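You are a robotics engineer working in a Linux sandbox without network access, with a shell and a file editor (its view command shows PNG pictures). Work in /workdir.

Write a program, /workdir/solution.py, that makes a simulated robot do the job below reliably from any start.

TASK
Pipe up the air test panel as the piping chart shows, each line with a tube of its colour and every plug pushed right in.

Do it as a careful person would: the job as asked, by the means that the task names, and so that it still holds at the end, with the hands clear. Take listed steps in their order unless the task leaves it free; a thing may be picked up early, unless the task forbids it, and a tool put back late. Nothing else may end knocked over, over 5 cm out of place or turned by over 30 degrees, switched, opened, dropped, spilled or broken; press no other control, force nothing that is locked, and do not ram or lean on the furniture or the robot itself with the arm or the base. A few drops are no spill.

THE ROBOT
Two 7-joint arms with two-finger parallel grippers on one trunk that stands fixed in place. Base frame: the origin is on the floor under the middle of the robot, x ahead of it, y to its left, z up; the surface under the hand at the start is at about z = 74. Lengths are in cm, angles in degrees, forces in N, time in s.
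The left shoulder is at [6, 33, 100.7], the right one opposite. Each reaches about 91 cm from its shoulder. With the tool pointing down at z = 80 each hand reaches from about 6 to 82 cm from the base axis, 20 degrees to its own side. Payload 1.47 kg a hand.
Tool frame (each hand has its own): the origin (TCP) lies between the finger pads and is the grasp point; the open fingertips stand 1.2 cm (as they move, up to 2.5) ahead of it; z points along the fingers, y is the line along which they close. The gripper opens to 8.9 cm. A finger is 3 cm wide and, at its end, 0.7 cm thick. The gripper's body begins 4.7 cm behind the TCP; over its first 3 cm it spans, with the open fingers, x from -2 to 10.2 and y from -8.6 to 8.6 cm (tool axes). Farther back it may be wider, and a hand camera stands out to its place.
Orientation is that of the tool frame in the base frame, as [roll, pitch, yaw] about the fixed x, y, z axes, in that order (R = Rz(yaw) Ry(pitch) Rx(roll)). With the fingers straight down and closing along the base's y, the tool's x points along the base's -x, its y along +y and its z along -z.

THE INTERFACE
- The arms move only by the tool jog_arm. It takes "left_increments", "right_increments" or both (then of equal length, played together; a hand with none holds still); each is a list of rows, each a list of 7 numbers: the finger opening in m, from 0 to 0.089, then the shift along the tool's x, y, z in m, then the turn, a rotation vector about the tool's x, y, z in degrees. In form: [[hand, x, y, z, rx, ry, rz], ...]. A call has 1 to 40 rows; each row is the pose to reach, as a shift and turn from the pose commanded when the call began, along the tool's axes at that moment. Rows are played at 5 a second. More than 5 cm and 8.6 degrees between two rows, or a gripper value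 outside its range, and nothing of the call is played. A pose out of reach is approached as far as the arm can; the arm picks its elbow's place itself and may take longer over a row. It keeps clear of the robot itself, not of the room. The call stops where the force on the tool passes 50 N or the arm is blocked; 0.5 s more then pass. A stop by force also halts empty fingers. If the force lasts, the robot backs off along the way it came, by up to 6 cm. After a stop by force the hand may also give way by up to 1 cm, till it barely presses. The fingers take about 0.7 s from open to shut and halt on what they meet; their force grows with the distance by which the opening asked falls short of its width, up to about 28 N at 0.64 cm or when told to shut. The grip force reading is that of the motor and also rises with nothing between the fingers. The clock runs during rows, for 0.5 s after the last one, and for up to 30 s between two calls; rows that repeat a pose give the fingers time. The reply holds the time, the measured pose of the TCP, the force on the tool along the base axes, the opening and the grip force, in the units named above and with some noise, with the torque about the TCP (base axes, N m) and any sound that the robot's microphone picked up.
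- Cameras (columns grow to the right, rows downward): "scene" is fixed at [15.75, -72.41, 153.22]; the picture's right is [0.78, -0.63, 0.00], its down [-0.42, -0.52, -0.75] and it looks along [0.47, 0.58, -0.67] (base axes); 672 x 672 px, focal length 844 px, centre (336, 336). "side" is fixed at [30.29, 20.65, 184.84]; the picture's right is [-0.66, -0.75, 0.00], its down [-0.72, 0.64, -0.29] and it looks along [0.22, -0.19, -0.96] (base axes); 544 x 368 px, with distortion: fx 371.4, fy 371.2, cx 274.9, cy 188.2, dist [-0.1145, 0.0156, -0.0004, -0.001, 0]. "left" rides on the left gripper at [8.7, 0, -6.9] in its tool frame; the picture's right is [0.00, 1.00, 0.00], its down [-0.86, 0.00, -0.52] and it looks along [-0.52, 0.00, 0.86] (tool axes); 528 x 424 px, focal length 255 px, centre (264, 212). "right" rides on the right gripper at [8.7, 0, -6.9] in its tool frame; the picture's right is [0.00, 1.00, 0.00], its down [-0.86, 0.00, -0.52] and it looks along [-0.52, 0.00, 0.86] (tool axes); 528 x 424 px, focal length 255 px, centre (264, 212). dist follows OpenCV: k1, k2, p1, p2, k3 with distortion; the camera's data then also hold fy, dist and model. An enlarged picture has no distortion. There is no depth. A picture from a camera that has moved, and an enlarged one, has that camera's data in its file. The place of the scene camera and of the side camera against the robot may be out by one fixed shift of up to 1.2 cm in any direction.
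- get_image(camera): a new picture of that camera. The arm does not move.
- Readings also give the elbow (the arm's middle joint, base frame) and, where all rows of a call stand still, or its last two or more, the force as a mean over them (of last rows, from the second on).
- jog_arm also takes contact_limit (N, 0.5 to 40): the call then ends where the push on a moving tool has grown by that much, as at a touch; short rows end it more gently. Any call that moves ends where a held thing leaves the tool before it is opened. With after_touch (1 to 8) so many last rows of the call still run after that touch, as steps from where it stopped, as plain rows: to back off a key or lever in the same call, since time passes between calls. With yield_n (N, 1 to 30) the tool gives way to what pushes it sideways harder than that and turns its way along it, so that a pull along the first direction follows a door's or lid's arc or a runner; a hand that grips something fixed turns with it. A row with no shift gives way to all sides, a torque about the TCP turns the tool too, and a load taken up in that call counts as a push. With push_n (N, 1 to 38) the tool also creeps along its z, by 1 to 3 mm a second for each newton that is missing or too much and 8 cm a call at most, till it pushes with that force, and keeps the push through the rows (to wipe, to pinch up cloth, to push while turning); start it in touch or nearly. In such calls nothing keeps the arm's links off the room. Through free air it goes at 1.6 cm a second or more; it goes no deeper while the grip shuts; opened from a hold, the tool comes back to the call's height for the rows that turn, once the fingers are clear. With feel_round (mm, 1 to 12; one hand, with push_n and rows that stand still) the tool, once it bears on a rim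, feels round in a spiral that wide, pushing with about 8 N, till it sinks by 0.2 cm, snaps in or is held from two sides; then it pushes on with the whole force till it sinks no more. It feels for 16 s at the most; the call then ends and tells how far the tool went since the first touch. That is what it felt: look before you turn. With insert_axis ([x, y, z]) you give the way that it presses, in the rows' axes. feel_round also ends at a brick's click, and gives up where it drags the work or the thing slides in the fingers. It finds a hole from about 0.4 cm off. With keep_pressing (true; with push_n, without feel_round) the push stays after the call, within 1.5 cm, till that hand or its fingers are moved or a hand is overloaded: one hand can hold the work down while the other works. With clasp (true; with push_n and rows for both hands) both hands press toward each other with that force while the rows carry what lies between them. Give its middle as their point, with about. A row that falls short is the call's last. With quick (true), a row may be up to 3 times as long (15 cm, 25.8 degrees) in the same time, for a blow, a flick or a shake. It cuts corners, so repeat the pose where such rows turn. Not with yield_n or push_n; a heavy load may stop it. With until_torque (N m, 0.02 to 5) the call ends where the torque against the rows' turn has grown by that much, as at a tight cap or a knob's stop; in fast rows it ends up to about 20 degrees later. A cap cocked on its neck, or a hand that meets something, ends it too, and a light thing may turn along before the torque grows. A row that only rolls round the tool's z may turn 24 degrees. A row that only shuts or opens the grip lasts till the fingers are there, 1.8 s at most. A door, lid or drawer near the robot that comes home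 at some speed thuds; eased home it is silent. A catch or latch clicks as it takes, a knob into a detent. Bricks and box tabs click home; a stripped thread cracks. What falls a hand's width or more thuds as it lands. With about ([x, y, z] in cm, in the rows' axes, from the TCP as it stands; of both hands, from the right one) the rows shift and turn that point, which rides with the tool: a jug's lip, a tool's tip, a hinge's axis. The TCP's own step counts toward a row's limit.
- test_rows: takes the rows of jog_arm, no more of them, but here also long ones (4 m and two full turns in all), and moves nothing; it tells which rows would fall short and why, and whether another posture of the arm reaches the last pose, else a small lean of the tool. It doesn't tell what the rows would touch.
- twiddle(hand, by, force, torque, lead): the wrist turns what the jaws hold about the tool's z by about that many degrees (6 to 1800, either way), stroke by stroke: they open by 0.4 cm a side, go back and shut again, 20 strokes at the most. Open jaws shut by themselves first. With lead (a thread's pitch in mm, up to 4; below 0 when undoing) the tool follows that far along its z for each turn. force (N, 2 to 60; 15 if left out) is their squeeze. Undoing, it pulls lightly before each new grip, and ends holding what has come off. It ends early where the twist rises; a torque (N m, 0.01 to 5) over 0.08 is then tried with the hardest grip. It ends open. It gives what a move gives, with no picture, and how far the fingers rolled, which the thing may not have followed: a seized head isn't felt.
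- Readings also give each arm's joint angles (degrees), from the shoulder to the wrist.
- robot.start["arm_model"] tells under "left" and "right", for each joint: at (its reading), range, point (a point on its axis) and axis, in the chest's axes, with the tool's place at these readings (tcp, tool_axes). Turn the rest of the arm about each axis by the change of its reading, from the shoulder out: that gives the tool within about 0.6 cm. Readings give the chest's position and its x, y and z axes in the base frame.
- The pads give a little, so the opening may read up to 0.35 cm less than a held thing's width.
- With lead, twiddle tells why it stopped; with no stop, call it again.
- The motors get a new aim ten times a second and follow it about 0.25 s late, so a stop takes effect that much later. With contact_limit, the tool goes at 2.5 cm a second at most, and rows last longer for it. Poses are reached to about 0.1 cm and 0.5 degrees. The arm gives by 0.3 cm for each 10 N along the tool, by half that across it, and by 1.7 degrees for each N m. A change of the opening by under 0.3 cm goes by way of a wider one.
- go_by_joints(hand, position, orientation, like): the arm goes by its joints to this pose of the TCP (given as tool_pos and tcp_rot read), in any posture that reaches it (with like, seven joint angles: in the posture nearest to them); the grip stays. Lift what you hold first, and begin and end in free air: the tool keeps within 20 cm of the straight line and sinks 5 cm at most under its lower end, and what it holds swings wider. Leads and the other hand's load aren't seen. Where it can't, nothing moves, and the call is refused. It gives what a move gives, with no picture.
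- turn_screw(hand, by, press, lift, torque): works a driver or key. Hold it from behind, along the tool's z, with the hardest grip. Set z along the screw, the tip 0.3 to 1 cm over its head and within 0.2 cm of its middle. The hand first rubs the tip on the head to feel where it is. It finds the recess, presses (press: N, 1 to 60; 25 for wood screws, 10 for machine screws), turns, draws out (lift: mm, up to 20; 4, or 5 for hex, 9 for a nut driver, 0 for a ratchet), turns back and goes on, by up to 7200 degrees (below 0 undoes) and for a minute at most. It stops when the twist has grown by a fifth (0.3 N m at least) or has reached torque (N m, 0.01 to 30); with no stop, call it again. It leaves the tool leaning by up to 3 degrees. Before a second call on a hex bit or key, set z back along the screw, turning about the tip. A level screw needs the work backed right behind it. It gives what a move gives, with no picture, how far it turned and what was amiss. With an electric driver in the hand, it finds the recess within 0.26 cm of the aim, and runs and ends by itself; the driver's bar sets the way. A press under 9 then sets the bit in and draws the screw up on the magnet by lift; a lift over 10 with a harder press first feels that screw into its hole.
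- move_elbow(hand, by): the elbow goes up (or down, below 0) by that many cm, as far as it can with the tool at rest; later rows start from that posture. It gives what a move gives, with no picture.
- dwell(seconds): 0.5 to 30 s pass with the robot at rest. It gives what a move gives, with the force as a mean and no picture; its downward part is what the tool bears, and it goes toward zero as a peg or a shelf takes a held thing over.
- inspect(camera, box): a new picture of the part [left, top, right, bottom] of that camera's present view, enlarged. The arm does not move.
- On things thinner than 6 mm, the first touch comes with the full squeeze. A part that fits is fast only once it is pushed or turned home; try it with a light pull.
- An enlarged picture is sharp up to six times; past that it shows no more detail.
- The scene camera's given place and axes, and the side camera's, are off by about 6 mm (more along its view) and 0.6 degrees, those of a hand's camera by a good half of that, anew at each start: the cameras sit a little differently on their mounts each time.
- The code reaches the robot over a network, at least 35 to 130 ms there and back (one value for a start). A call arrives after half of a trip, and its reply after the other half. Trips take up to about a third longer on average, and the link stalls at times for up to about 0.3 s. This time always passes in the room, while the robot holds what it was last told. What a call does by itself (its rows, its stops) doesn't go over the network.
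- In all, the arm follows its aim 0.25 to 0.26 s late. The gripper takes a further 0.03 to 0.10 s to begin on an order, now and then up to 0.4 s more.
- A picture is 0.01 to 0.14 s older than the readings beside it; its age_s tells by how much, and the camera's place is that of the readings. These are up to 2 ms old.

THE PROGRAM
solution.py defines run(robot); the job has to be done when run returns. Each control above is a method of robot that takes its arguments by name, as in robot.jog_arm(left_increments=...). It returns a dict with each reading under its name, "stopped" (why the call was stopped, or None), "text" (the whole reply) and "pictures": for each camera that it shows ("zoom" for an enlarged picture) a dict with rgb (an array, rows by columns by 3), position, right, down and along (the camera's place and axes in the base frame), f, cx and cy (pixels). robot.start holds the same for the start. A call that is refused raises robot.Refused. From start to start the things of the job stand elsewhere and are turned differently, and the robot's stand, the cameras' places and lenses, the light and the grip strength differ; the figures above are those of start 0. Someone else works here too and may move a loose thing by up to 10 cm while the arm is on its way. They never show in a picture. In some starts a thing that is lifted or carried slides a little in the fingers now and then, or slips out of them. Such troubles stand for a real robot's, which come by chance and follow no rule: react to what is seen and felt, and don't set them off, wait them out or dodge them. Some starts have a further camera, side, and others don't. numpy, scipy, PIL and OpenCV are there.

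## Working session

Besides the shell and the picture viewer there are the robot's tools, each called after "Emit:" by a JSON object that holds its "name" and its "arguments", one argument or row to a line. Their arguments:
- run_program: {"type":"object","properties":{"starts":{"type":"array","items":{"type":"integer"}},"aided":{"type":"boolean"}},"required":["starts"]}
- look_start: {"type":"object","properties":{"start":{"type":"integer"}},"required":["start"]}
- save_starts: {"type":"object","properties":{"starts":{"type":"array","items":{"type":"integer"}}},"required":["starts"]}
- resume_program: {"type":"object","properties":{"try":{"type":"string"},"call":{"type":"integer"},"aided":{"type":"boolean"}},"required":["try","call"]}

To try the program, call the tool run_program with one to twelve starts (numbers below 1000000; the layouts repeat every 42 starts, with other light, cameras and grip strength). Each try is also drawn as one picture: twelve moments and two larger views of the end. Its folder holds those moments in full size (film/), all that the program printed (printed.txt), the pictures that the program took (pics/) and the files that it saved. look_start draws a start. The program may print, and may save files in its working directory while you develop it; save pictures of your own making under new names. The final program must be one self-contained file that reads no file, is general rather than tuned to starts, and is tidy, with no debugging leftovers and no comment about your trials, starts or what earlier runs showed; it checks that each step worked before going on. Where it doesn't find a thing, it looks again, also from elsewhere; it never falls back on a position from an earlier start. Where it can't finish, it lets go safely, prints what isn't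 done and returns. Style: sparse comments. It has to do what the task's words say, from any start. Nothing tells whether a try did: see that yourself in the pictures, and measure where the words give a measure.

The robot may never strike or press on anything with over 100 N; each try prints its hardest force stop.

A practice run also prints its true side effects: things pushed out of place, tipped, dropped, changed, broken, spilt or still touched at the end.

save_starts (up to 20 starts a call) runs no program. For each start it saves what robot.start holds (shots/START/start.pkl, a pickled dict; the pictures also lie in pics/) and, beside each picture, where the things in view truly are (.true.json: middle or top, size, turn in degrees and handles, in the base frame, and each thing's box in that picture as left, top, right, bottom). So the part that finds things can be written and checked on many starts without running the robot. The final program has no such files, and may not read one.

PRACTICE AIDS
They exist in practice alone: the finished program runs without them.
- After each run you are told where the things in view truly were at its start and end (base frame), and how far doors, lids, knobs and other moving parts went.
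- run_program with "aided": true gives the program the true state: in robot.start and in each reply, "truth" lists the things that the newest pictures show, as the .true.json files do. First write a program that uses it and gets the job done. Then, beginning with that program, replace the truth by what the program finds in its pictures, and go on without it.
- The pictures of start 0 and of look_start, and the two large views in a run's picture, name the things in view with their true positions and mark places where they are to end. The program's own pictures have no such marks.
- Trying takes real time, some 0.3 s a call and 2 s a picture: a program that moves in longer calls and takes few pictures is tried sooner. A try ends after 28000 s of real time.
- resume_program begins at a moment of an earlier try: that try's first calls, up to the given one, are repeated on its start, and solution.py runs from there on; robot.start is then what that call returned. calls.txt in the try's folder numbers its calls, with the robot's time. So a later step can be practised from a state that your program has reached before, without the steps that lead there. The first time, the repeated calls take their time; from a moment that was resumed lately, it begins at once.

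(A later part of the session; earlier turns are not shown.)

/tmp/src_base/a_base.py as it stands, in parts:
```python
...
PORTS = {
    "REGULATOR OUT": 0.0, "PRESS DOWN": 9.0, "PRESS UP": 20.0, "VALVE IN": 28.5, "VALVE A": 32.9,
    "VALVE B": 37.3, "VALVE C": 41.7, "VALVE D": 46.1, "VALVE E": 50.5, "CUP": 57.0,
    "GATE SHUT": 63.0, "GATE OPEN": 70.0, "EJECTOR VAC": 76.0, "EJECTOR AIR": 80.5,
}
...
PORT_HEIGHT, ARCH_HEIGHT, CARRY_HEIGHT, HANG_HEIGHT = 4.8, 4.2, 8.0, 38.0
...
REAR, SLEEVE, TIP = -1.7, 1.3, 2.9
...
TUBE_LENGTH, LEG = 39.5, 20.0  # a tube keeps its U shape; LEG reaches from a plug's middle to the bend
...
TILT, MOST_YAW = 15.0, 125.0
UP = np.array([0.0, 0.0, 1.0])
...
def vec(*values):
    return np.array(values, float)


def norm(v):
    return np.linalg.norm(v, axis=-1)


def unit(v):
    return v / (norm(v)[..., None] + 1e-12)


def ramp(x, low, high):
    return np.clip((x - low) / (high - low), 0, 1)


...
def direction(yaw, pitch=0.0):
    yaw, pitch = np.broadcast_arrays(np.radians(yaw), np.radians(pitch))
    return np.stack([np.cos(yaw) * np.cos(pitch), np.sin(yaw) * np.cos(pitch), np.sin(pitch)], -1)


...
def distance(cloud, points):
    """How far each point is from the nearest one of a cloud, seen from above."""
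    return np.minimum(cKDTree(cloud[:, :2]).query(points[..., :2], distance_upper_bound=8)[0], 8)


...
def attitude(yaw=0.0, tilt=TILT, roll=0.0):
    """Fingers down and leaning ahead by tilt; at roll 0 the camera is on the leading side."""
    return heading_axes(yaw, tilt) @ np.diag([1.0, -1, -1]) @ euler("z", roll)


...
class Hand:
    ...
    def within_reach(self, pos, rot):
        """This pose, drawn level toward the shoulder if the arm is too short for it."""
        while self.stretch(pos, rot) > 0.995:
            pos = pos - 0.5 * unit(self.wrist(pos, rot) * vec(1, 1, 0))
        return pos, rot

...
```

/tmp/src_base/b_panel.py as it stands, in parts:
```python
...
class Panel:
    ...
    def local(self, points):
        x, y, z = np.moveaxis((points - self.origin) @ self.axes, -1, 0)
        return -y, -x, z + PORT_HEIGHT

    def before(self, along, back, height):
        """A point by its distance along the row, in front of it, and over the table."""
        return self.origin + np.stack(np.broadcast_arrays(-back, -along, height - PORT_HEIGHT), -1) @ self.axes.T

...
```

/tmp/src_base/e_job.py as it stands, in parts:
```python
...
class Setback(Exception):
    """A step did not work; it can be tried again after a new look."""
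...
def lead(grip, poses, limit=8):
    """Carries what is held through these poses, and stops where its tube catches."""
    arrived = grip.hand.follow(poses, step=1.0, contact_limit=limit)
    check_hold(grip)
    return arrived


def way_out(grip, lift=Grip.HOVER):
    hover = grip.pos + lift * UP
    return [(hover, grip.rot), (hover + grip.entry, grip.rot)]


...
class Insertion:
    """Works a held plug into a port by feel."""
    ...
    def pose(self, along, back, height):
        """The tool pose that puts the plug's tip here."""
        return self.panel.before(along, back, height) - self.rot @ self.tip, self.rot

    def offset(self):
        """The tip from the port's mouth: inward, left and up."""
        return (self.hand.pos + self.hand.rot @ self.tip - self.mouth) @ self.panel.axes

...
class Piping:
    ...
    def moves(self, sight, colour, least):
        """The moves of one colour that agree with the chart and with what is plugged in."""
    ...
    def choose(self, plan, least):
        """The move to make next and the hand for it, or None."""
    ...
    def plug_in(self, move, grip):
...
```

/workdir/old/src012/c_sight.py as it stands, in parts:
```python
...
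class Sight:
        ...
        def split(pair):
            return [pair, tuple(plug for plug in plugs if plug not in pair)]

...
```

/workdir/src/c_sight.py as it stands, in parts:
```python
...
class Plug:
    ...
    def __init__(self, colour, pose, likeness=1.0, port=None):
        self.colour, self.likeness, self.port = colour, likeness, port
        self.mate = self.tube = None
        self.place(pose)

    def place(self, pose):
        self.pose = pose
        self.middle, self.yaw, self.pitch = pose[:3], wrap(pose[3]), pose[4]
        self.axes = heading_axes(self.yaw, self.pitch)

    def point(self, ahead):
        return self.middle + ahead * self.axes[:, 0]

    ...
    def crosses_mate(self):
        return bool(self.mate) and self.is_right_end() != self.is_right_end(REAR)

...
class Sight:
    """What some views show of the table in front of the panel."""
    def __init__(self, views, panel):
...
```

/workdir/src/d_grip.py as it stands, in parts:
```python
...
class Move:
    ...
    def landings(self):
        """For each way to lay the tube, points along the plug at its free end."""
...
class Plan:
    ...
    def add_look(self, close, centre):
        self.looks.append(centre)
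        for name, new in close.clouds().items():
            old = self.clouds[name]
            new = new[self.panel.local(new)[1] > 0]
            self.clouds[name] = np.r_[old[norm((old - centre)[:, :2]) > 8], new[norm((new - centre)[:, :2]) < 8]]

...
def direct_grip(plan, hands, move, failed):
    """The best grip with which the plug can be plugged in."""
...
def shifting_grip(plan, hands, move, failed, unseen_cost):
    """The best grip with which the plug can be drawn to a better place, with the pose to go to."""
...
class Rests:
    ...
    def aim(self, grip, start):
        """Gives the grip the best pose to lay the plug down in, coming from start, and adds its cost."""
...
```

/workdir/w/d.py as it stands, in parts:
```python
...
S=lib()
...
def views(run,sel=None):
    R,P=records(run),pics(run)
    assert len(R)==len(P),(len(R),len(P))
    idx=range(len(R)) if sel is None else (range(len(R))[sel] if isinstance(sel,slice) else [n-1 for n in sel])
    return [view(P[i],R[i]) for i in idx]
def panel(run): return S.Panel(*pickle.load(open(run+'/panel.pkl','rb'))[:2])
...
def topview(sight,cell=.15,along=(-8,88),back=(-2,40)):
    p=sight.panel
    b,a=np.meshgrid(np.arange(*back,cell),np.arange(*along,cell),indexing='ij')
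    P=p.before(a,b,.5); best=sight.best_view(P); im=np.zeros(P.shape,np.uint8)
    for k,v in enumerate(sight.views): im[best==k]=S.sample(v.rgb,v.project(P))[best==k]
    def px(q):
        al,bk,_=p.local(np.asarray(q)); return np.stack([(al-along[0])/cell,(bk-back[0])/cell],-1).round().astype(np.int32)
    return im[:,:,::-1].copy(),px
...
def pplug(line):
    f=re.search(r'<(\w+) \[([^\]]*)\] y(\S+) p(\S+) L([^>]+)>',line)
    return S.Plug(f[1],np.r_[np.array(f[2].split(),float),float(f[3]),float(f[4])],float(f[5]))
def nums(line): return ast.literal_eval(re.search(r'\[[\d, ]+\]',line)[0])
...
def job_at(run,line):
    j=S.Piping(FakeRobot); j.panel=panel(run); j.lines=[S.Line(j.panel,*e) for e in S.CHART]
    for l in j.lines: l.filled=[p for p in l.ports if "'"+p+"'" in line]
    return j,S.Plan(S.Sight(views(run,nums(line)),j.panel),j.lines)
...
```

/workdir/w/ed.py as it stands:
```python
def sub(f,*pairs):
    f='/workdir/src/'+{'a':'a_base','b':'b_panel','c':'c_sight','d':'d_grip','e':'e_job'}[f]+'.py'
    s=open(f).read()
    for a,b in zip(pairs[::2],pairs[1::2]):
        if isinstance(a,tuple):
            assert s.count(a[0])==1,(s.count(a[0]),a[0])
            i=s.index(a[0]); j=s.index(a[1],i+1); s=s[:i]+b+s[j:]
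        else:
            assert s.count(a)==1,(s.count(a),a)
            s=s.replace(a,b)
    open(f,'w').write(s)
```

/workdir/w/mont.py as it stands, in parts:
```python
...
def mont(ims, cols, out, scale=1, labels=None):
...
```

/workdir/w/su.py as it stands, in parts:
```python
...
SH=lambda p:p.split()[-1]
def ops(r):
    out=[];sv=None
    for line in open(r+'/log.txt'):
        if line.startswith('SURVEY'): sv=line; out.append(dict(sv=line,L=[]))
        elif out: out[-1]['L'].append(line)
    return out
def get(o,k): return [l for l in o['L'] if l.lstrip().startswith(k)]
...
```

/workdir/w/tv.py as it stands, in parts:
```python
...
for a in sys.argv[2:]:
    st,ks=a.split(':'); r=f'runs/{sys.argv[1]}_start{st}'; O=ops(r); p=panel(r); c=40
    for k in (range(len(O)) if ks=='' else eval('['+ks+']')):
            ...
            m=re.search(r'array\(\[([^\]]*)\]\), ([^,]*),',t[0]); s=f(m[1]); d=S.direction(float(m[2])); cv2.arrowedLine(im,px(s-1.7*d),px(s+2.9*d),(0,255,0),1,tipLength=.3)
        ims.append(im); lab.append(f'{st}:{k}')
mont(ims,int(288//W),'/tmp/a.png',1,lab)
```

```bash
cd /workdir && ./py - <<'EOF'
from ed import sub
sub('d',
 ('    def seated(self, port):', '        pose = np.r_[self.panel.before(PORTS[port], SLEEVE'), '''    def encloses(self, points):
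        """Whether these points lie between the panel and the line's tube, once that is piped."""
        along, back, _ = self.panel.local(points)
        arch_along, arch_back, _ = self.panel.local(self.arch)
        return back < np.interp(along, np.sort(arch_along), arch_back, -np.inf, -np.inf)

    def seated(self, port):
''',
 ('    # Ways to lay a hanging tube down', '    def __init__(self, plug, line, port):'), '''    # Ways to lay a hanging tube down, as (along, back, turn) from its first port toward its second:
    # the held plug high up, the held plug low down, and the free plug as it comes to lie.
    LAYS = (((9, 7, 10), (8, 11, 60), (15, 14.5, 68)),
            ((8, 3, -15), (12, 8, 5), (16.5, 11, 52)),
            ((1.5, 3, -50), (7, 5, 0), (13.5, 7.2, 38)))

''',
 ('        plug, panel = self.plug, self.line.panel\n        width', '\n\nclass Plan:'), '''        panel = self.line.panel
        along, back, turn = np.transpose([lies for *_, lies in self.LAYS])
        middles = panel.before(PORTS[self.port] - self.side * along, back, 0)
        return middles[:, None] + direction(panel.yaw + self.side * turn)[:, None] * vec(-1.5, 0, 1.5)[:, None]
''',
 ('        elif plug.mate:\n            spread', '    def aim(self'), '''        else:
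            self.costs += norm(bends - plug.point(-LEG)) / 15 + sum(line.encloses(self.spots) for line in plan.done)

    def crowding(self, grip):
        """The two ends of a tube part only where the held one is moved away from the other."""
        plug, mate = self.plug, self.plug.mate
        if not mate or mate.port:
            return 0
        across = unit(plug.axes[:, 1] + mate.axes[:, 1])
        gap = (plug.middle - mate.middle) @ across
        gains = (self.spots - plug.middle) @ across * np.sign(gap)
        if grip.part == "tube" and plug.crosses_mate():
            gains = np.minimum(gains, 0)
        return 6 * ramp(abs(gap) + gains, 5, 2.5)

''',
 '''                  + 0.5 * sideways * ramp(-grip.ahead, 10, 18)
''','''                  + self.crowding(grip) + 0.5 * sideways * ramp(-grip.ahead, 5, 16)
''',
 '''                      + 5 * ramp(distance(plan.fixed, body).min(0), 4.5, 1.5))''',
 '''                      + 5 * ramp(distance(plan.fixed, body).min(0), 4.5, 1.5)
                      + 4 * ramp(distance(plan.stubs, self.spots), 6, 3))''',
)
sub('e',
 "SURVEYS = ((0, 0), (-7, 5), (12, 0), (5, -5), (-7, -4), (12, 7))",
 "SURVEYS = ((0, 0), (10, 5), (-10, -4), (6, -5), (-6, 7), (-12, 2), (12, 0))",
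 "outward, back = self.SURVEYS","aside, back = self.SURVEYS",
 "along = 39.5 - hand.sign * (22.5 + outward)", "along = 39.5 - hand.sign * 22.5 + aside",
 '''                return (4 * ramp(distance(line.arch, plug.middle), room, 0.8)
''','''                return (4 * ramp(distance(line.arch, plug.middle), room, 0.8) + 1.2 * line.encloses(plug.middle)
''',
 '''            return 0.6 * min(burden, 6) + 2.5 * ramp(distance(tube, move.landings()).min(1), 3.5, 1)
''','''            return (0.6 * min(burden, 6) + 3 * ramp(distance(tube, plug.middle), 2.4, 1.5)
                    + 2.5 * ramp(distance(tube, move.landings()).min(1), 3.5, 1))
''',
 ('        options = []\n        for move in moves:', '            cost += 4 * max(self.tries'), '''        grips = {move: direct_grip(plan, self.hands, move, self.failed) for move in moves}
        efforts = {move: min(grip.cost, 6) if grip else 6 for move, grip in grips.items()}
        options = []
        for move, grip in grips.items():
            # What is hard at both ends of a tube seldom gets easier by waiting.
            cost = efforts[move] - 0.7 * min(efforts[other] for other in moves if other.line is move.line)
            cost += 6 * ramp(move.plug.likeness, 0.75, 0.4)
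''',
 "self.plug_in(move, grip)", "self.plug_in(plan, move, grip)",
 ('    def plug_in(self, move, grip):', '        if move.first:\n            self.lay_tube'), '''    def plug_in(self, plan, move, grip):
        hand, along = grip.hand, PORTS[move.port]
        insertion = Insertion(self.panel, grip, move.plug, move.port)
        self.lift(plan, move, grip, insertion)
''',
 '    def lay_tube(self', '''    def lift(self, plan, move, grip, insertion):
        """Raises the plug. A loose tube is hung up, after it is drawn out from under the piped ones."""
        hand, start = grip.hand, grip.pos + grip.entry
        top = insertion.pose(0, 0, HANG_HEIGHT if move.first else CARRY_HEIGHT)[0][2]
        way = [hand.within_reach(vec(*start[:2], top), grip.rot)]
        middles = [(line.left + line.right) / 2 for line in plan.done if line.encloses(grip.point + grip.entry)]
        if move.first and middles:
            along = self.panel.local(grip.point + grip.entry)[0]
            along += np.clip(np.mean(middles) - along, -5, 5)
            way = [(start + 5.5 * UP, grip.rot), insertion.pose(along, 1, 10, 30), insertion.pose(along, -2, 16, 45),
                   hand.within_reach(*insertion.pose(along, 4, HANG_HEIGHT))]
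        if not lead(grip, way_out(grip) + way):
            self.failed.append(grip.point)
            if hand.pos[2] > start[2] + 5.5:
                lead(grip, [(start + 5.5 * UP, grip.rot)])
            raise Setback("the tube caught as it was lifted")

    def lay_tube(self''',
 ('    def pose(self, along, back, height):', '    def offset(self):'), '''    def pose(self, along, back, height, tilt=None):
        """The tool pose that puts the plug's tip here."""
        rot = attitude(self.panel.yaw, tilt) if tilt else self.rot
        return self.panel.before(along, back, height) - rot @ self.tip, rot

''',
 "CAP = 1400", "CAP = 2000",
)
EOF
cat > w/off.py <<'EOF'
# offline replay of choose + grips on recorded ops: off.py RUN st:i,j
from su import *
ims=[];lab=[]
for a in sys.argv[2:]:
    st,ks=a.split(':'); r=f'runs/{sys.argv[1]}_start{st}'; O=ops(r)
    for k in eval('['+ks+']'):
        o=O[k]; j,plan=job_at(r,o['sv']); p=j.panel; j.is_pinned=lambda *a:False
        h=get(o,'HANDLE'); q=pplug(h[0])
        if os.environ.get('C'):
            move,hand=j.choose(plan,.6); g=None
        else:
            move=min(j.moves(plan.sight,q.colour,.4),key=lambda m:S.norm(m.plug.middle-q.middle))
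            for l in get(o,'CLOSE'): plan.add_look(S.Sight(views(r,nums(l)),p),np.array(l[l.rindex('[')+1:l.rindex(']')].split(),float))
            move.plug.place(pplug(get(o,'fitted')[0]).pose)
            g=S.shifting_grip(plan,j.hands,move,[],1); print(st,k,S.direct_grip(plan,j.hands,move,[]) and round(S.direct_grip(plan,j.hands,move,[]).cost,1),g and (g.part,round(g.ahead),round(g.cost,1)))
        W=96 if os.environ.get('C') else 48
        lo=np.clip(p.local(q.middle)[0]-W/2,-8,88-W); im,px=topview(plan.sight,.18,along=(lo,lo+W),back=(-2,36))
        cv2.circle(im,px(move.plug.middle),9,(255,0,255),1)
        if g:
            cv2.circle(im,px(g.point),4,(0,255,0),2); s=g.spot[0]; d=S.direction(g.spot[1]); cv2.arrowedLine(im,px(s-1.7*d),px(s+2.9*d),(0,255,0),1,tipLength=.3)
        elif move.first:
            L=move.landings()[move.lay]; cv2.arrowedLine(im,px(L[0]),px(L[2]),(0,255,0),1,tipLength=.3); cv2.polylines(im,[px(move.line.arch)],False,(0,255,0),1)
        ims.append(im); lab.append(f'{st}:{k} '+SH(move.port))
mont(ims,int(288//W),'/tmp/a.png',1,lab)
EOF
./mk && ./py w/off.py 019 38:7,10,11,12,15,16,17,18,21,23 8:15,16,19 17:10,11,14 1:12,15,18,20 0:6 41:12,15 | tr '\n' ';'
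```

```text
38 7 5.7 ('sleeve', 0, 8.0);38 10 9.3 ('sleeve', 0, 11.3);38 11 8.2 ('sleeve', 0, 10.7);38 12 9.5 ('stem', 3, 2.4);38 15 8.2 ('stem', 3, 6.2);38 16 6.5 ('stem', 3, 2.1);38 17 10.2 ('stem', 3, 1.9);38 18 8.1 ('stem', 3, 3.1);38 21 10.4 ('stem', 3, 2.5);38 23 10.5 ('stem', 3, 9.2);8 15 5.1 ('tube', -10, 9.5);8 16 9.6 ('stem', 3, 2.6);8 19 9.4 ('stem', 3, 1.8);17 10 9.8 ('stem', 3, 5.4);17 11 8.8 ('stem', 3, 2.1);17 14 5.9 ('tube', -16, 10.4);1 12 7.3 ('tube', -9, 8.0);1 15 10.3 ('tube', -3, 3.3);1 18 None ('tube', -15, 9.5);1 20 10.4 ('tube', -10, 6.7);0 6 8.8 ('tube', -6, 3.3);41 12 5.5 ('tube', -3, 2.0);41 15 10.2 ('tube', -3, 4.2);
```

View /tmp/a.png

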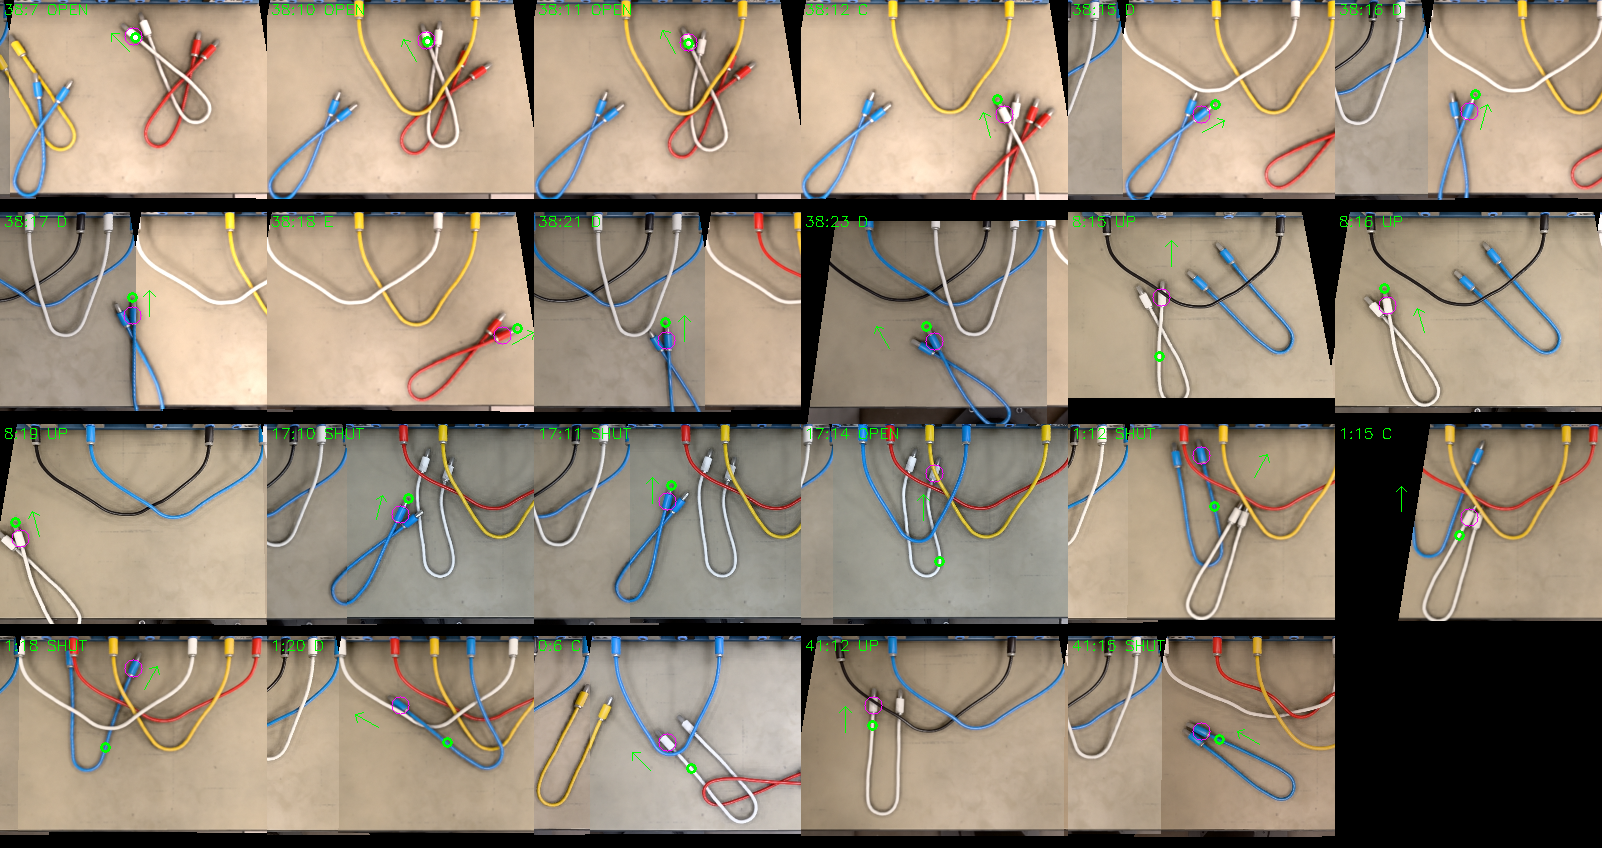

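```bash
cd /workdir && ./py - <<'EOF'
from ed import sub
sub('d','''(0.0,) if part == "tube" else (0.0, TILT):''','''(0.0,) if part == "tube" else (0.0, TILT, 28.0):''')
sub('e','''            grip = other if other and (not grip or other.cost < grip.cost + 8) else grip
''','''            if other and (not grip or (other.part != "sleeve" and other.cost < grip.cost + 8)):
                grip = other
''')
EOF
./mk && ./py w/off.py 019 38:7,10,11 | tr '\n' ';'; C=1 ./py w/off.py 019 0:0,4 1:0,2,6 8:0,4,6 17:0,6 38:0,7 41:0,4,7
```

```text
38 7 5.7 ('sleeve', 0, 8.0);38 10 9.3 ('sleeve', 0, 11.3);38 11 8.2 ('stem', 3, 3.7);
```

View /tmp/a.png

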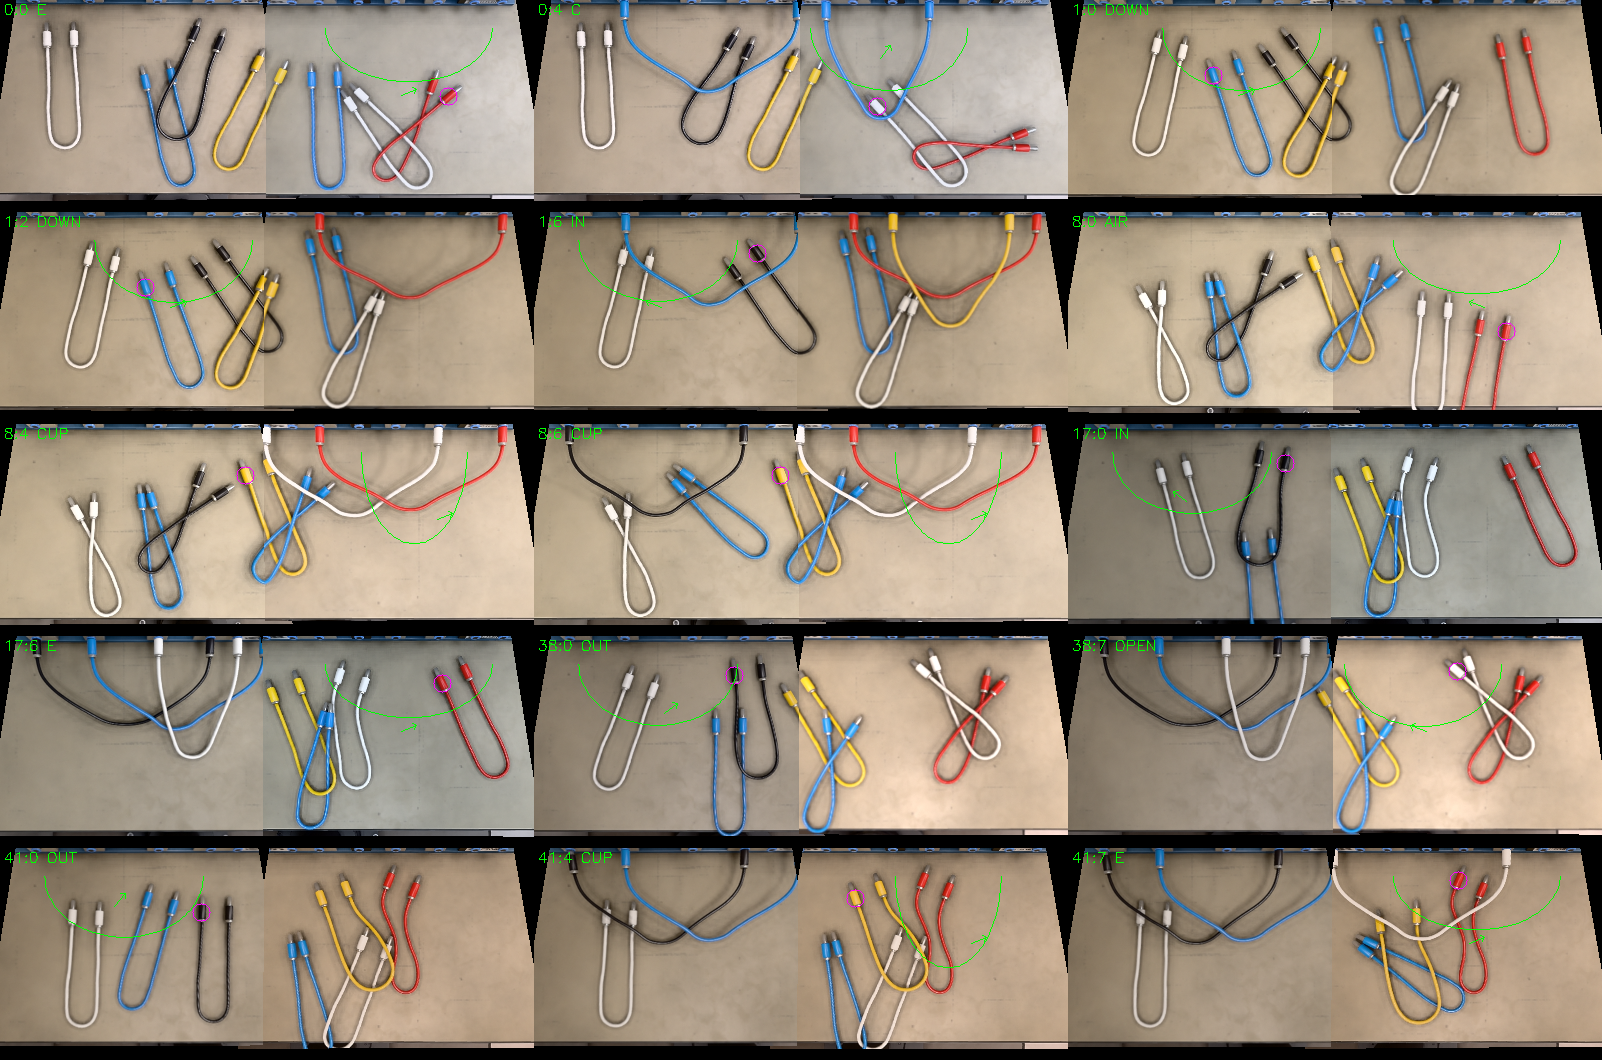

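```bash
cd /workdir && cp -r src old/src020
```

```text
(no output)
```

Emit:
{"name": "run_program", "arguments": {
  "starts": [46,93,136,179,222,265,309,352,396,439,482,526],
  "aided": true
}}

```text
start 46: the program ran to its end; ended at 972 s after 521 calls; force stops 0; side effects: none; picture: runs/020_start46/film.png
truly, at the start (base frame, cm): black air tube middle [43.0, 18.6, 74.4]; black plug middle [54.9, 16.8, 74.7], turned -110.0 degrees; black plug middle [53.2, 12.3, 74.7], turned -110.0 degrees; white air tube middle [41.0, 30.1, 74.6]; white plug middle [50.8, 36.9, 74.7], turned -67.0 degrees; white plug middle [52.3, 33.6, 74.7], turned -61.0 degrees; blue air tube middle [38.7, -8.7, 74.4]; blue plug middle [49.3, -3.1, 74.7], turned -74.0 degrees; blue plug middle [50.6, -7.7, 74.7], turned -74.0 degrees; white air tube middle [45.9, -18.9, 74.4]; white plug middle [56.1, -12.5, 74.7], turned -70.0 degrees; white plug middle [57.7, -17.0, 74.7], turned -70.0 degrees; blue air tube middle [35.3, 26.2, 74.7]; blue plug middle [47.5, 25.4, 74.7], turned -106.0 degrees; blue plug middle [45.4, 19.4, 74.7], turned -112.0 degrees; red air tube middle [42.7, -32.5, 74.4]
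truly, at the end (base frame, cm): black air tube middle [51.4, 30.3, 77.8]; black plug middle [60.4, 44.5, 78.8], turned -89.0 degrees; black plug middle [60.4, 16.0, 78.8], turned -91.0 degrees; white air tube middle [49.1, 18.1, 76.7]; white plug middle [60.4, 24.5, 78.8], turned -90.0 degrees; white plug middle [60.4, 11.6, 78.8], turned -90.0 degrees; blue air tube middle [49.4, -10.1, 77.1]; blue plug middle [60.4, -1.6, 78.8], turned -89.0 degrees; blue plug middle [60.4, -18.5, 78.8], turned -90.0 degrees; white air tube middle [51.3, -11.3, 78.1]; white plug middle [60.4, 2.8, 78.8], turned -89.0 degrees; white plug middle [60.4, -25.5, 78.8], turned -91.0 degrees; blue air tube middle [51.5, 21.3, 77.0]; blue plug middle [60.4, 35.5, 78.8], turned -89.0 degrees; blue plug middle [60.4, 7.2, 78.8], turned -91.0 degrees; red air tube middle [52.0, -21.0, 77.2]
All seven lines are piped.

start 93: the program ran to its end; ended at 1236 s after 713 calls; force stops 1, the hardest at 100 N; side effects: none; picture: runs/020_start93/film.png
truly, at the start (base frame, cm): black air tube middle [37.1, -0.4, 74.4]; black plug middle [49.0, 1.5, 74.7], turned -92.0 degrees; black plug middle [48.7, -3.3, 74.7], turned -92.0 degrees; white air tube middle [39.3, 27.5, 74.4]; white plug middle [51.2, 25.9, 74.7], turned -109.0 degrees; white plug middle [49.6, 21.4, 74.7], turned -109.0 degrees; blue air tube middle [44.9, -23.7, 74.4]; blue plug middle [55.5, -19.0, 74.7], turned -69.0 degrees; blue plug middle [57.2, -23.5, 74.7], turned -70.0 degrees; white air tube middle [39.9, -34.9, 74.4]; white plug middle [48.4, -26.4, 74.7], turned -57.0 degrees; white plug middle [51.0, -30.4, 74.7], turned -57.0 degrees; blue air tube middle [45.7, 6.3, 74.4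]; blue plug middle [55.1, 12.5, 74.7], turned -56.0 degrees; blue plug middle [57.8, 8.5, 74.7], turned -56.0 degrees; red air tube middle [42.8, -42.7, 74.4]
truly, at the end (base frame, cm): black air tube middle [51.4, 15.2, 77.7]; black plug middle [60.4, 29.4, 78.8], turned -89.0 degrees; black plug middle [60.3, 1.0, 78.8], turned -91.0 degrees; white air tube middle [49.1, 3.0, 76.8]; white plug middle [60.4, 9.5, 78.8], turned -90.0 degrees; white plug middle [60.4, -3.4, 78.8], turned -91.0 degrees; blue air tube middle [49.8, -24.2, 76.5]; blue plug middle [60.4, -16.7, 78.8], turned -89.0 degrees; blue plug middle [60.4, -33.5, 78.8], turned -91.0 degrees; white air tube middle [52.0, -27.7, 77.6]; white plug middle [60.4, -12.3, 78.8], turned -88.0 degrees; white plug middle [60.3, -40.5, 78.8], turned -91.0 degrees; blue air tube middle [51.5, 6.6, 77.0]; blue plug middle [60.4, 20.4, 78.8], turned -88.0 degrees; blue plug middle [60.4, -7.8, 78.8], turned -91.0 degrees; red air tube middle [51.8, -36.0, 77.6]
All seven lines are piped.

start 136: the program ran to its end; ended at 925 s after 512 calls; force stops 0; side effects: none; picture: runs/020_start136/film.png
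truly, at the start (base frame, cm): black air tube middle [36.2, 6.8, 74.4]; black plug middle [47.5, 11.0, 74.7], turned -81.0 degrees; black plug middle [48.2, 6.3, 74.7], turned -81.0 degrees; white air tube middle [36.7, 35.6, 74.4]; white plug middle [48.0, 31.5, 74.7], turned -121.0 degrees; white plug middle [45.4, 27.4, 74.7], turned -121.0 degrees; blue air tube middle [35.1, -2.0, 74.4]; blue plug middle [46.9, 0.3, 74.7], turned -90.0 degrees; blue plug middle [46.8, -4.1, 74.7], turned -88.0 degrees; white air tube middle [41.9, -17.7, 74.4]; white plug middle [53.4, -14.1, 74.7], turned -83.0 degrees; white plug middle [53.8, -18.9, 74.7], turned -85.0 degrees; blue air tube middle [36.0, 21.1, 74.4]; blue plug middle [47.8, 23.2, 74.7], turned -91.0 degrees; blue plug middle [47.7, 18.4, 74.7], turned -91.0 degrees; red air tube middle [42.1, -26.1, 74.4]
truly, at the end (base frame, cm): black air tube middle [51.4, 25.2, 77.7]; black plug middle [60.4, 39.4, 78.8], turned -89.0 degrees; black plug middle [60.4, 11.0, 78.8], turned -91.0 degrees; white air tube middle [49.1, 13.0, 76.8]; white plug middle [60.4, 19.5, 78.8], turned -90.0 degrees; white plug middle [60.4, 6.6, 78.8], turned -91.0 degrees; blue air tube middle [49.3, -15.2, 77.4]; blue plug middle [60.4, -6.6, 78.8], turned -90.0 degrees; blue plug middle [60.4, -23.5, 78.8], turned -90.0 degrees; white air tube middle [51.5, -16.7, 76.7]; white plug middle [60.4, -2.3, 78.8], turned -88.0 degrees; white plug middle [60.3, -30.5, 78.8], turned -92.0 degrees; blue air tube middle [51.4, 16.3, 77.1]; blue plug middle [60.4, 30.4, 78.8], turned -89.0 degrees; blue plug middle [60.4, 2.2, 78.8], turned -91.0 degrees; red air tube middle [52.0, -26.0, 77.3]
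All seven lines are piped.

start 179: the program ran to its end; ended at 1132 s after 615 calls; force stops 0; side effects: none; picture: runs/020_start179/film.png
truly, at the start (base frame, cm): black air tube middle [41.2, 8.2, 74.4]; black plug middle [52.8, 11.0, 74.7], turned -88.0 degrees; black plug middle [53.0, 6.2, 74.7], turned -88.0 degrees; white air tube middle [47.6, 35.2, 74.4]; white plug middle [59.4, 32.7, 74.7], turned -113.0 degrees; white plug middle [57.5, 28.3, 74.7], turned -113.0 degrees; blue air tube middle [47.8, -4.6, 74.4]; blue plug middle [59.4, -7.9, 74.7], turned -116.0 degrees; blue plug middle [57.4, -11.4, 74.7], turned -113.0 degrees; white air tube middle [45.4, -18.4, 74.5]; white plug middle [56.9, -20.0, 74.7], turned 87.0 degrees; white plug middle [55.7, -23.4, 74.9], turned 57.0 degrees; blue air tube middle [47.9, 17.5, 74.4]; blue plug middle [59.9, 18.4, 74.7], turned -98.0 degrees; blue plug middle [59.2, 13.6, 74.7], turned -98.0 degrees; red air tube middle [49.7, -27.9, 74.4]
truly, at the end (base frame, cm): black air tube middle [56.5, 25.3, 77.2]; black plug middle [65.4, 39.4, 78.8], turned -88.0 degrees; black plug middle [65.4, 11.0, 78.8], turned -92.0 degrees; white air tube middle [54.1, 13.1, 77.1]; white plug middle [65.4, 19.5, 78.8], turned -90.0 degrees; white plug middle [65.4, 6.6, 78.8], turned -91.0 degrees; blue air tube middle [54.5, -15.1, 76.7]; blue plug middle [65.4, -6.7, 78.8], turned -89.0 degrees; blue plug middle [65.4, -23.5, 78.8], turned -91.0 degrees; white air tube middle [56.3, -16.4, 77.8]; white plug middle [65.4, -30.5, 78.8], turned 88.0 degrees; white plug middle [65.4, -2.3, 78.8], turned 92.0 degrees; blue air tube middle [56.4, 16.4, 77.3]; blue plug middle [65.4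, 30.4, 78.8], turned -88.0 degrees; blue plug middle [65.4, 2.2, 78.8], turned -91.0 degrees; red air tube middle [56.9, -26.1, 77.4]
All seven lines are piped.

start 222: the program ran to its end; ended at 928 s after 529 calls; force stops 0; side effects: none; picture: runs/020_start222/film.png
truly, at the start (base frame, cm): black air tube middle [39.2, 9.1, 74.4]; black plug middle [50.5, 13.3, 74.7], turned -81.0 degrees; black plug middle [51.2, 8.6, 74.7], turned -81.0 degrees; white air tube middle [37.5, 36.7, 74.4]; white plug middle [49.3, 34.7, 74.7], turned -111.0 degrees; white plug middle [47.6, 30.3, 74.7], turned -111.0 degrees; blue air tube middle [32.5, -9.8, 74.4]; blue plug middle [44.4, -8.3, 74.7], turned -94.0 degrees; blue plug middle [44.0, -13.0, 74.7], turned -94.0 degrees; white air tube middle [40.0, -16.1, 74.4]; white plug middle [52.1, -15.1, 74.7], turned -101.0 degrees; white plug middle [51.2, -19.8, 74.7], turned -101.0 degrees; blue air tube middle [41.3, 23.5, 74.4]; blue plug middle [53.0, 25.9, 74.7], turned -90.0 degrees; blue plug middle [53.1, 21.1, 74.7], turned -90.0 degrees; red air tube middle [39.4, -36.8, 74.4]
truly, at the end (base frame, cm): black air tube middle [46.4, 25.2, 77.4]; black plug middle [55.4, 39.4, 78.8], turned -88.0 degrees; black plug middle [55.4, 11.0, 78.8], turned -92.0 degrees; white air tube middle [44.0, 13.1, 77.2]; white plug middle [55.3, 19.5, 78.8], turned -90.0 degrees; white plug middle [55.4, 6.6, 78.8], turned -90.0 degrees; blue air tube middle [44.4, -15.1, 76.6]; blue plug middle [55.3, -6.6, 78.8], turned -89.0 degrees; blue plug middle [55.4, -23.5, 78.8], turned -91.0 degrees; white air tube middle [46.3, -16.5, 77.9]; white plug middle [55.4, -2.3, 78.8], turned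 -89.0 degrees; white plug middle [55.4, -30.5, 78.8], turned -92.0 degrees; blue air tube middle [46.4, 16.3, 77.1]; blue plug middle [55.4, 30.4, 78.8], turned -88.0 degrees; blue plug middle [55.4, 2.2, 78.8], turned -92.0 degrees; red air tube middle [46.9, -25.9, 77.5]
All seven lines are piped.

start 265: the program ran to its end; ended at 1226 s after 692 calls; force stops 0; side effects: none; picture: runs/020_start265/film.png
truly, at the start (base frame, cm): black air tube middle [33.3, 11.9, 74.6]; black plug middle [44.8, 10.5, 74.9], turned 90.0 degrees; black plug middle [44.1, 8.0, 74.7], turned 63.0 degrees; white air tube middle [32.9, 25.1, 74.4]; white plug middle [44.8, 27.1, 74.7], turned -92.0 degrees; white plug middle [44.5, 22.7, 75.4], turned -89.0 degrees; blue air tube middle [40.1, -13.7, 74.4]; blue plug middle [51.7, -10.5, 74.7], turned -86.0 degrees; blue plug middle [52.0, -15.3, 74.7], turned -86.0 degrees; white air tube middle [32.5, -21.3, 74.4]; white plug middle [44.0, -24.8, 74.7], turned -118.0 degrees; white plug middle [41.7, -29.0, 74.7], turned -118.0 degrees; blue air tube middle [40.9, 22.3, 74.7]; blue plug middle [52.5, 20.7, 74.7], turned 88.0 degrees; blue plug middle [51.4, 17.8, 74.9], turned 59.0 degrees; red air tube middle [37.6, -33.7, 74.4]
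truly, at the end (base frame, cm): black air tube middle [46.4, 20.2, 78.2]; black plug middle [55.4, 6.0, 78.8], turned 89.0 degrees; black plug middle [55.4, 34.4, 78.8], turned 91.0 degrees; white air tube middle [44.1, 8.1, 76.6]; white plug middle [55.3, 14.5, 78.8], turned -90.0 degrees; white plug middle [55.4, 1.6, 78.8], turned -90.0 degrees; blue air tube middle [44.4, -20.1, 76.6]; blue plug middle [55.4, -11.6, 78.8], turned -89.0 degrees; blue plug middle [55.2, -28.5, 78.8], turned -91.0 degrees; white air tube middle [46.4, -21.5, 77.6]; white plug middle [55.4, -7.3, 78.8], turned -88.0 degrees; white plug middle [55.3, -35.5, 78.8], turned -92.0 degrees; blue air tube middle [46.3, 11.3, 77.7]; blue plug middle [55.4, 25.4, 78.8], turned -88.0 degrees; blue plug middle [55.4, -2.8, 78.8], turned -91.0 degrees; red air tube middle [46.8, -31.3, 78.0]
All seven lines are piped.

start 309: the program ran to its end; ended at 1027 s after 597 calls; force stops 0; side effects: none; picture: runs/020_start309/film.png
truly, at the start (base frame, cm): black air tube middle [42.8, 17.2, 74.4]; black plug middle [54.7, 18.9, 74.7], turned -93.0 degrees; black plug middle [54.4, 14.1, 74.7], turned -94.0 degrees; white air tube middle [36.9, 39.0, 74.4]; white plug middle [48.2, 34.9, 74.7], turned -122.0 degrees; white plug middle [45.7, 30.8, 74.7], turned -122.0 degrees; blue air tube middle [41.6, -3.6, 74.6]; blue plug middle [50.1, -12.1, 74.7], turned 59.0 degrees; blue plug middle [53.5, -6.8, 74.8], turned 63.0 degrees; white air tube middle [36.5, -18.3, 74.4]; white plug middle [47.9, -14.5, 74.7], turned -84.0 degrees; white plug middle [48.5, -19.3, 74.7], turned -83.0 degrees; blue air tube middle [39.2, 29.6, 74.4]; blue plug middle [50.3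, 25.0, 74.7], turned -124.0 degrees; blue plug middle [47.6, 21.1, 74.7], turned -123.0 degrees; red air tube middle [45.4, -10.3, 74.4]
truly, at the end (base frame, cm): black air tube middle [51.4, 30.2, 77.4]; black plug middle [60.4, 44.4, 78.8], turned -88.0 degrees; black plug middle [60.4, 16.0, 78.8], turned -92.0 degrees; white air tube middle [49.0, 18.1, 77.3]; white plug middle [60.4, 24.5, 78.8], turned -90.0 degrees; white plug middle [60.4, 11.6, 78.8], turned -90.0 degrees; blue air tube middle [49.4, -10.1, 77.5]; blue plug middle [60.4, -18.5, 78.8], turned 90.0 degrees; blue plug middle [60.4, -1.6, 78.8], turned 90.0 degrees; white air tube middle [51.4, -11.4, 77.4]; white plug middle [60.4, 2.7, 78.8], turned -89.0 degrees; white plug middle [60.4, -25.5, 78.8], turned -91.0 degrees; blue air tube middle [51.3, 21.3, 77.5]; blue plug middle [60.4, 35.4, 78.8], turned -88.0 degrees; blue plug middle [60.4, 7.2, 78.8], turned -91.0 degrees; red air tube middle [51.9, -21.0, 77.4]
All seven lines are piped.

start 352: the program ran to its end; ended at 1037 s after 592 calls; force stops 0; side effects: none; picture: runs/020_start352/film.png
truly, at the start (base frame, cm): black air tube middle [54.2, 2.8, 74.4]; black plug middle [65.7, 6.5, 74.7], turned -84.0 degrees; black plug middle [66.2, 1.7, 74.7], turned -84.0 degrees; white air tube middle [46.2, 31.6, 74.4]; white plug middle [57.4, 27.3, 74.7], turned -122.0 degrees; white plug middle [54.8, 23.3, 74.7], turned -122.0 degrees; blue air tube middle [49.3, -15.6, 74.4]; blue plug middle [61.1, -15.1, 74.7], turned -99.0 degrees; blue plug middle [60.9, -18.4, 74.7], turned -93.0 degrees; white air tube middle [40.4, -17.3, 74.5]; white plug middle [51.8, -13.2, 75.2], turned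 -81.0 degrees; white plug middle [52.3, -19.7, 74.7], turned -90.0 degrees; blue air tube middle [54.6, 16.2, 74.4]; blue plug middle [65.9, 20.5, 74.7], turned -80.0 degrees; blue plug middle [66.7, 15.7, 74.7], turned -80.0 degrees; red air tube middle [51.9, -35.2, 74.4]
truly, at the end (base frame, cm): black air tube middle [61.5, 20.2, 77.3]; black plug middle [70.4, 34.4, 78.8], turned -88.0 degrees; black plug middle [70.4, 6.0, 78.8], turned -92.0 degrees; white air tube middle [59.0, 8.1, 77.2]; white plug middle [70.4, 14.5, 78.8], turned -90.0 degrees; white plug middle [70.4, 1.6, 78.8], turned -91.0 degrees; blue air tube middle [59.4, -20.1, 77.1]; blue plug middle [70.4, -11.6, 78.8], turned -89.0 degrees; blue plug middle [70.4, -28.5, 78.8], turned -91.0 degrees; white air tube middle [61.3, -21.5, 77.6]; white plug middle [70.4, -7.3, 78.8], turned -89.0 degrees; white plug middle [70.2, -35.5, 78.8], turned -91.0 degrees; blue air tube middle [61.5, 11.4, 77.0]; blue plug middle [70.4, 25.4, 78.8], turned -89.0 degrees; blue plug middle [70.4, -2.8, 78.8], turned -92.0 degrees; red air tube middle [62.0, -31.0, 77.1]
All seven lines are piped.

start 396: the program ran to its end; ended at 1033 s after 587 calls; force stops 0; side effects: none; picture: runs/020_start396/film.png
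truly, at the start (base frame, cm): black air tube middle [39.3, 6.9, 74.4]; black plug middle [49.5, 13.2, 74.7], turned -70.0 degrees; black plug middle [51.1, 8.7, 74.7], turned -70.0 degrees; white air tube middle [29.7, 18.8, 74.4]; white plug middle [41.7, 19.6, 74.7], turned -97.0 degrees; white plug middle [41.1, 14.9, 74.7], turned -97.0 degrees; blue air tube middle [38.4, -9.8, 74.4]; blue plug middle [50.1, -7.5, 74.7], turned -91.0 degrees; blue plug middle [50.1, -12.3, 74.7], turned -90.0 degrees; white air tube middle [30.8, -11.3, 74.6]; white plug middle [42.8, -11.1, 74.7], turned -100.0 degrees; white plug middle [42.1, -15.5, 74.7], turned -99.0 degrees; blue air tube middle [38.7, 31.3, 74.4]; blue plug middle [50.3, 28.2, 74.7], turned -116.0 degrees; blue plug middle [48.2, 23.9, 74.7], turned -116.0 degrees; red air tube middle [40.9, -41.1, 74.4]
truly, at the end (base frame, cm): black air tube middle [46.4, 25.2, 77.2]; black plug middle [55.3, 39.4, 78.8], turned -88.0 degrees; black plug middle [55.4, 11.0, 78.8], turned -92.0 degrees; white air tube middle [44.1, 13.2, 76.7]; white plug middle [55.4, 19.5, 78.8], turned -90.0 degrees; white plug middle [55.4, 6.6, 78.8], turned -91.0 degrees; blue air tube middle [44.5, -15.0, 76.6]; blue plug middle [55.4, -6.6, 78.8], turned -89.0 degrees; blue plug middle [55.4, -23.5, 78.8], turned -91.0 degrees; white air tube middle [46.3, -16.4, 77.6]; white plug middle [55.4, -2.3, 78.8], turned -88.0 degrees; white plug middle [55.4, -30.5, 78.8], turned -92.0 degrees; blue air tube middle [46.2, 16.3, 77.9]; blue plug middle [55.4, 30.4, 78.8], turned -89.0 degrees; blue plug middle [55.4, 2.2, 78.8], turned -91.0 degrees; red air tube middle [46.7, -26.1, 77.9]
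All seven lines are piped.

start 439: the program ran to its end; ended at 995 s after 561 calls; force stops 0; side effects: none; picture: runs/020_start439/film.png
truly, at the start (base frame, cm): black air tube middle [50.7, 17.2, 75.0]; black plug middle [58.8, 8.7, 74.7], turned 47.0 degrees; black plug middle [54.6, 6.6, 74.7], turned 16.0 degrees; white air tube middle [43.4, 28.5, 74.4]; white plug middle [54.3, 33.5, 74.7], turned -77.0 degrees; white plug middle [55.4, 28.8, 74.7], turned -77.0 degrees; blue air tube middle [43.6, -5.0, 74.6]; blue plug middle [54.2, -9.7, 74.7], turned -126.0 degrees; blue plug middle [53.2, -12.2, 74.7], turned -116.0 degrees; white air tube middle [50.7, -20.7, 74.4]; white plug middle [62.6, -18.8, 74.7], turned -92.0 degrees; white plug middle [62.4, -23.6, 74.7], turned -92.0 degrees; blue air tube middle [49.8, 16.2, 74.4]; blue plug middle [58.3, 25.2, 74.7], turned -55.0 degrees; blue plug middle [61.8, 18.6, 74.7], turned -66.0 degrees; red air tube middle [45.8, -39.5, 74.4]
truly, at the end (base frame, cm): black air tube middle [56.5, 25.2, 77.5]; black plug middle [65.4, 11.0, 78.8], turned 88.0 degrees; black plug middle [65.4, 39.4, 78.8], turned 92.0 degrees; white air tube middle [54.0, 13.1, 77.3]; white plug middle [65.4, 19.5, 78.8], turned -90.0 degrees; white plug middle [65.4, 6.6, 78.8], turned -91.0 degrees; blue air tube middle [54.4, -15.3, 77.2]; blue plug middle [65.4, -23.5, 78.8], turned 90.0 degrees; blue plug middle [65.4, -6.6, 78.8], turned 90.0 degrees; white air tube middle [56.2, -16.3, 77.8]; white plug middle [65.4, -2.3, 78.8], turned -88.0 degrees; white plug middle [65.3, -30.5, 78.8], turned -91.0 degrees; blue air tube middle [56.3, 16.4, 77.4]; blue plug middle [65.3, 30.4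, 78.8], turned -88.0 degrees; blue plug middle [65.4, 2.2, 78.8], turned -92.0 degrees; red air tube middle [56.9, -26.0, 77.1]
All seven lines are piped.

start 482: the program ran to its end; ended at 1071 s after 596 calls; force stops 0; side effects: none; picture: runs/020_start482/film.png
truly, at the start (base frame, cm): black air tube middle [43.5, 15.2, 74.4]; black plug middle [55.4, 13.2, 74.7], turned -111.0 degrees; black plug middle [53.7, 8.7, 74.7], turned -111.0 degrees; white air tube middle [46.2, 35.2, 74.4]; white plug middle [58.2, 35.2, 74.7], turned -101.0 degrees; white plug middle [57.3, 30.5, 74.7], turned -101.0 degrees; blue air tube middle [40.6, -12.0, 74.4]; blue plug middle [50.7, -5.6, 74.7], turned -69.0 degrees; blue plug middle [52.4, -10.1, 74.7], turned -69.0 degrees; white air tube middle [48.0, -21.5, 74.5]; white plug middle [59.5, -18.6, 74.7], turned -86.0 degrees; white plug middle [59.9, -23.4, 74.7], turned -86.0 degrees; blue air tube middle [50.4, 13.0, 74.9]; blue plug middle [62.2, 14.5, 74.7], turned -92.0 degrees; blue plug middle [62.0, 9.7, 74.7], turned -92.0 degrees; red air tube middle [37.6, -23.1, 74.4]
truly, at the end (base frame, cm): black air tube middle [56.5, 25.2, 77.4]; black plug middle [65.4, 39.4, 78.8], turned -89.0 degrees; black plug middle [65.4, 11.0, 78.8], turned -92.0 degrees; white air tube middle [54.0, 13.2, 77.4]; white plug middle [65.4, 19.5, 78.8], turned -90.0 degrees; white plug middle [65.4, 6.6, 78.8], turned -91.0 degrees; blue air tube middle [54.3, -15.3, 77.5]; blue plug middle [65.4, -6.6, 78.8], turned -89.0 degrees; blue plug middle [65.4, -23.5, 78.8], turned -90.0 degrees; white air tube middle [56.5, -16.3, 77.0]; white plug middle [65.4, -2.3, 78.8], turned -89.0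 degrees; white plug middle [65.4, -30.5, 78.8], turned -92.0 degrees; blue air tube middle [56.4, 16.4, 77.1]; blue plug middle [65.4, 30.4, 78.8], turned -89.0 degrees; blue plug middle [65.3, 2.2, 78.8], turned -92.0 degrees; red air tube middle [56.8, -26.0, 77.8]
All seven lines are piped.

start 526: the program ran to its end; ended at 991 s after 560 calls; force stops 0; side effects: none; picture: runs/020_start526/film.png
truly, at the start (base frame, cm): black air tube middle [45.0, 9.7, 74.4]; black plug middle [56.8, 8.0, 74.7], turned -110.0 degrees; black plug middle [55.3, 3.5, 74.7], turned -109.0 degrees; white air tube middle [41.6, 34.8, 74.4]; white plug middle [52.6, 30.0, 74.7], turned -125.0 degrees; white plug middle [49.9, 26.1, 74.7], turned -125.0 degrees; blue air tube middle [41.2, -8.7, 74.4]; blue plug middle [52.4, -12.9, 74.7], turned -122.0 degrees; blue plug middle [49.8, -17.0, 74.7], turned -122.0 degrees; white air tube middle [34.1, -24.3, 74.5]; white plug middle [44.8, -19.8, 74.9], turned 118.0 degrees; white plug middle [45.7, -24.2, 74.7], turned 86.0 degrees; blue air tube middle [34.3, 17.0, 74.5]; blue plug middle [46.5, 16.1, 74.7], turned -106.0 degrees; blue plug middle [44.7, 10.9, 74.7], turned -108.0 degrees; red air tube middle [41.7, -31.6, 74.4]
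truly, at the end (base frame, cm): black air tube middle [51.3, 20.2, 78.1]; black plug middle [60.4, 34.4, 78.8], turned -89.0 degrees; black plug middle [60.4, 6.0, 78.8], turned -91.0 degrees; white air tube middle [49.1, 7.9, 77.0]; white plug middle [60.4, 14.4, 78.8], turned -89.0 degrees; white plug middle [60.4, 1.6, 78.8], turned -90.0 degrees; blue air tube middle [49.2, -20.2, 77.5]; blue plug middle [60.4, -11.6, 78.8], turned -90.0 degrees; blue plug middle [60.3, -28.5, 78.8], turned -90.0 degrees; white air tube middle [51.6, -21.4, 77.1]; white plug middle [60.4, -35.5, 78.8], turned 89.0 degrees; white plug middle [60.4, -7.3, 78.8], turned 92.0 degrees; blue air tube middle [51.4, 10.9, 77.3]; blue plug middle [60.3, 25.4, 78.8], turned -88.0 degrees; blue plug middle [60.4, -2.8, 78.8], turned -92.0 degrees; red air tube middle [51.9, -30.9, 77.3]
All seven lines are piped.
```

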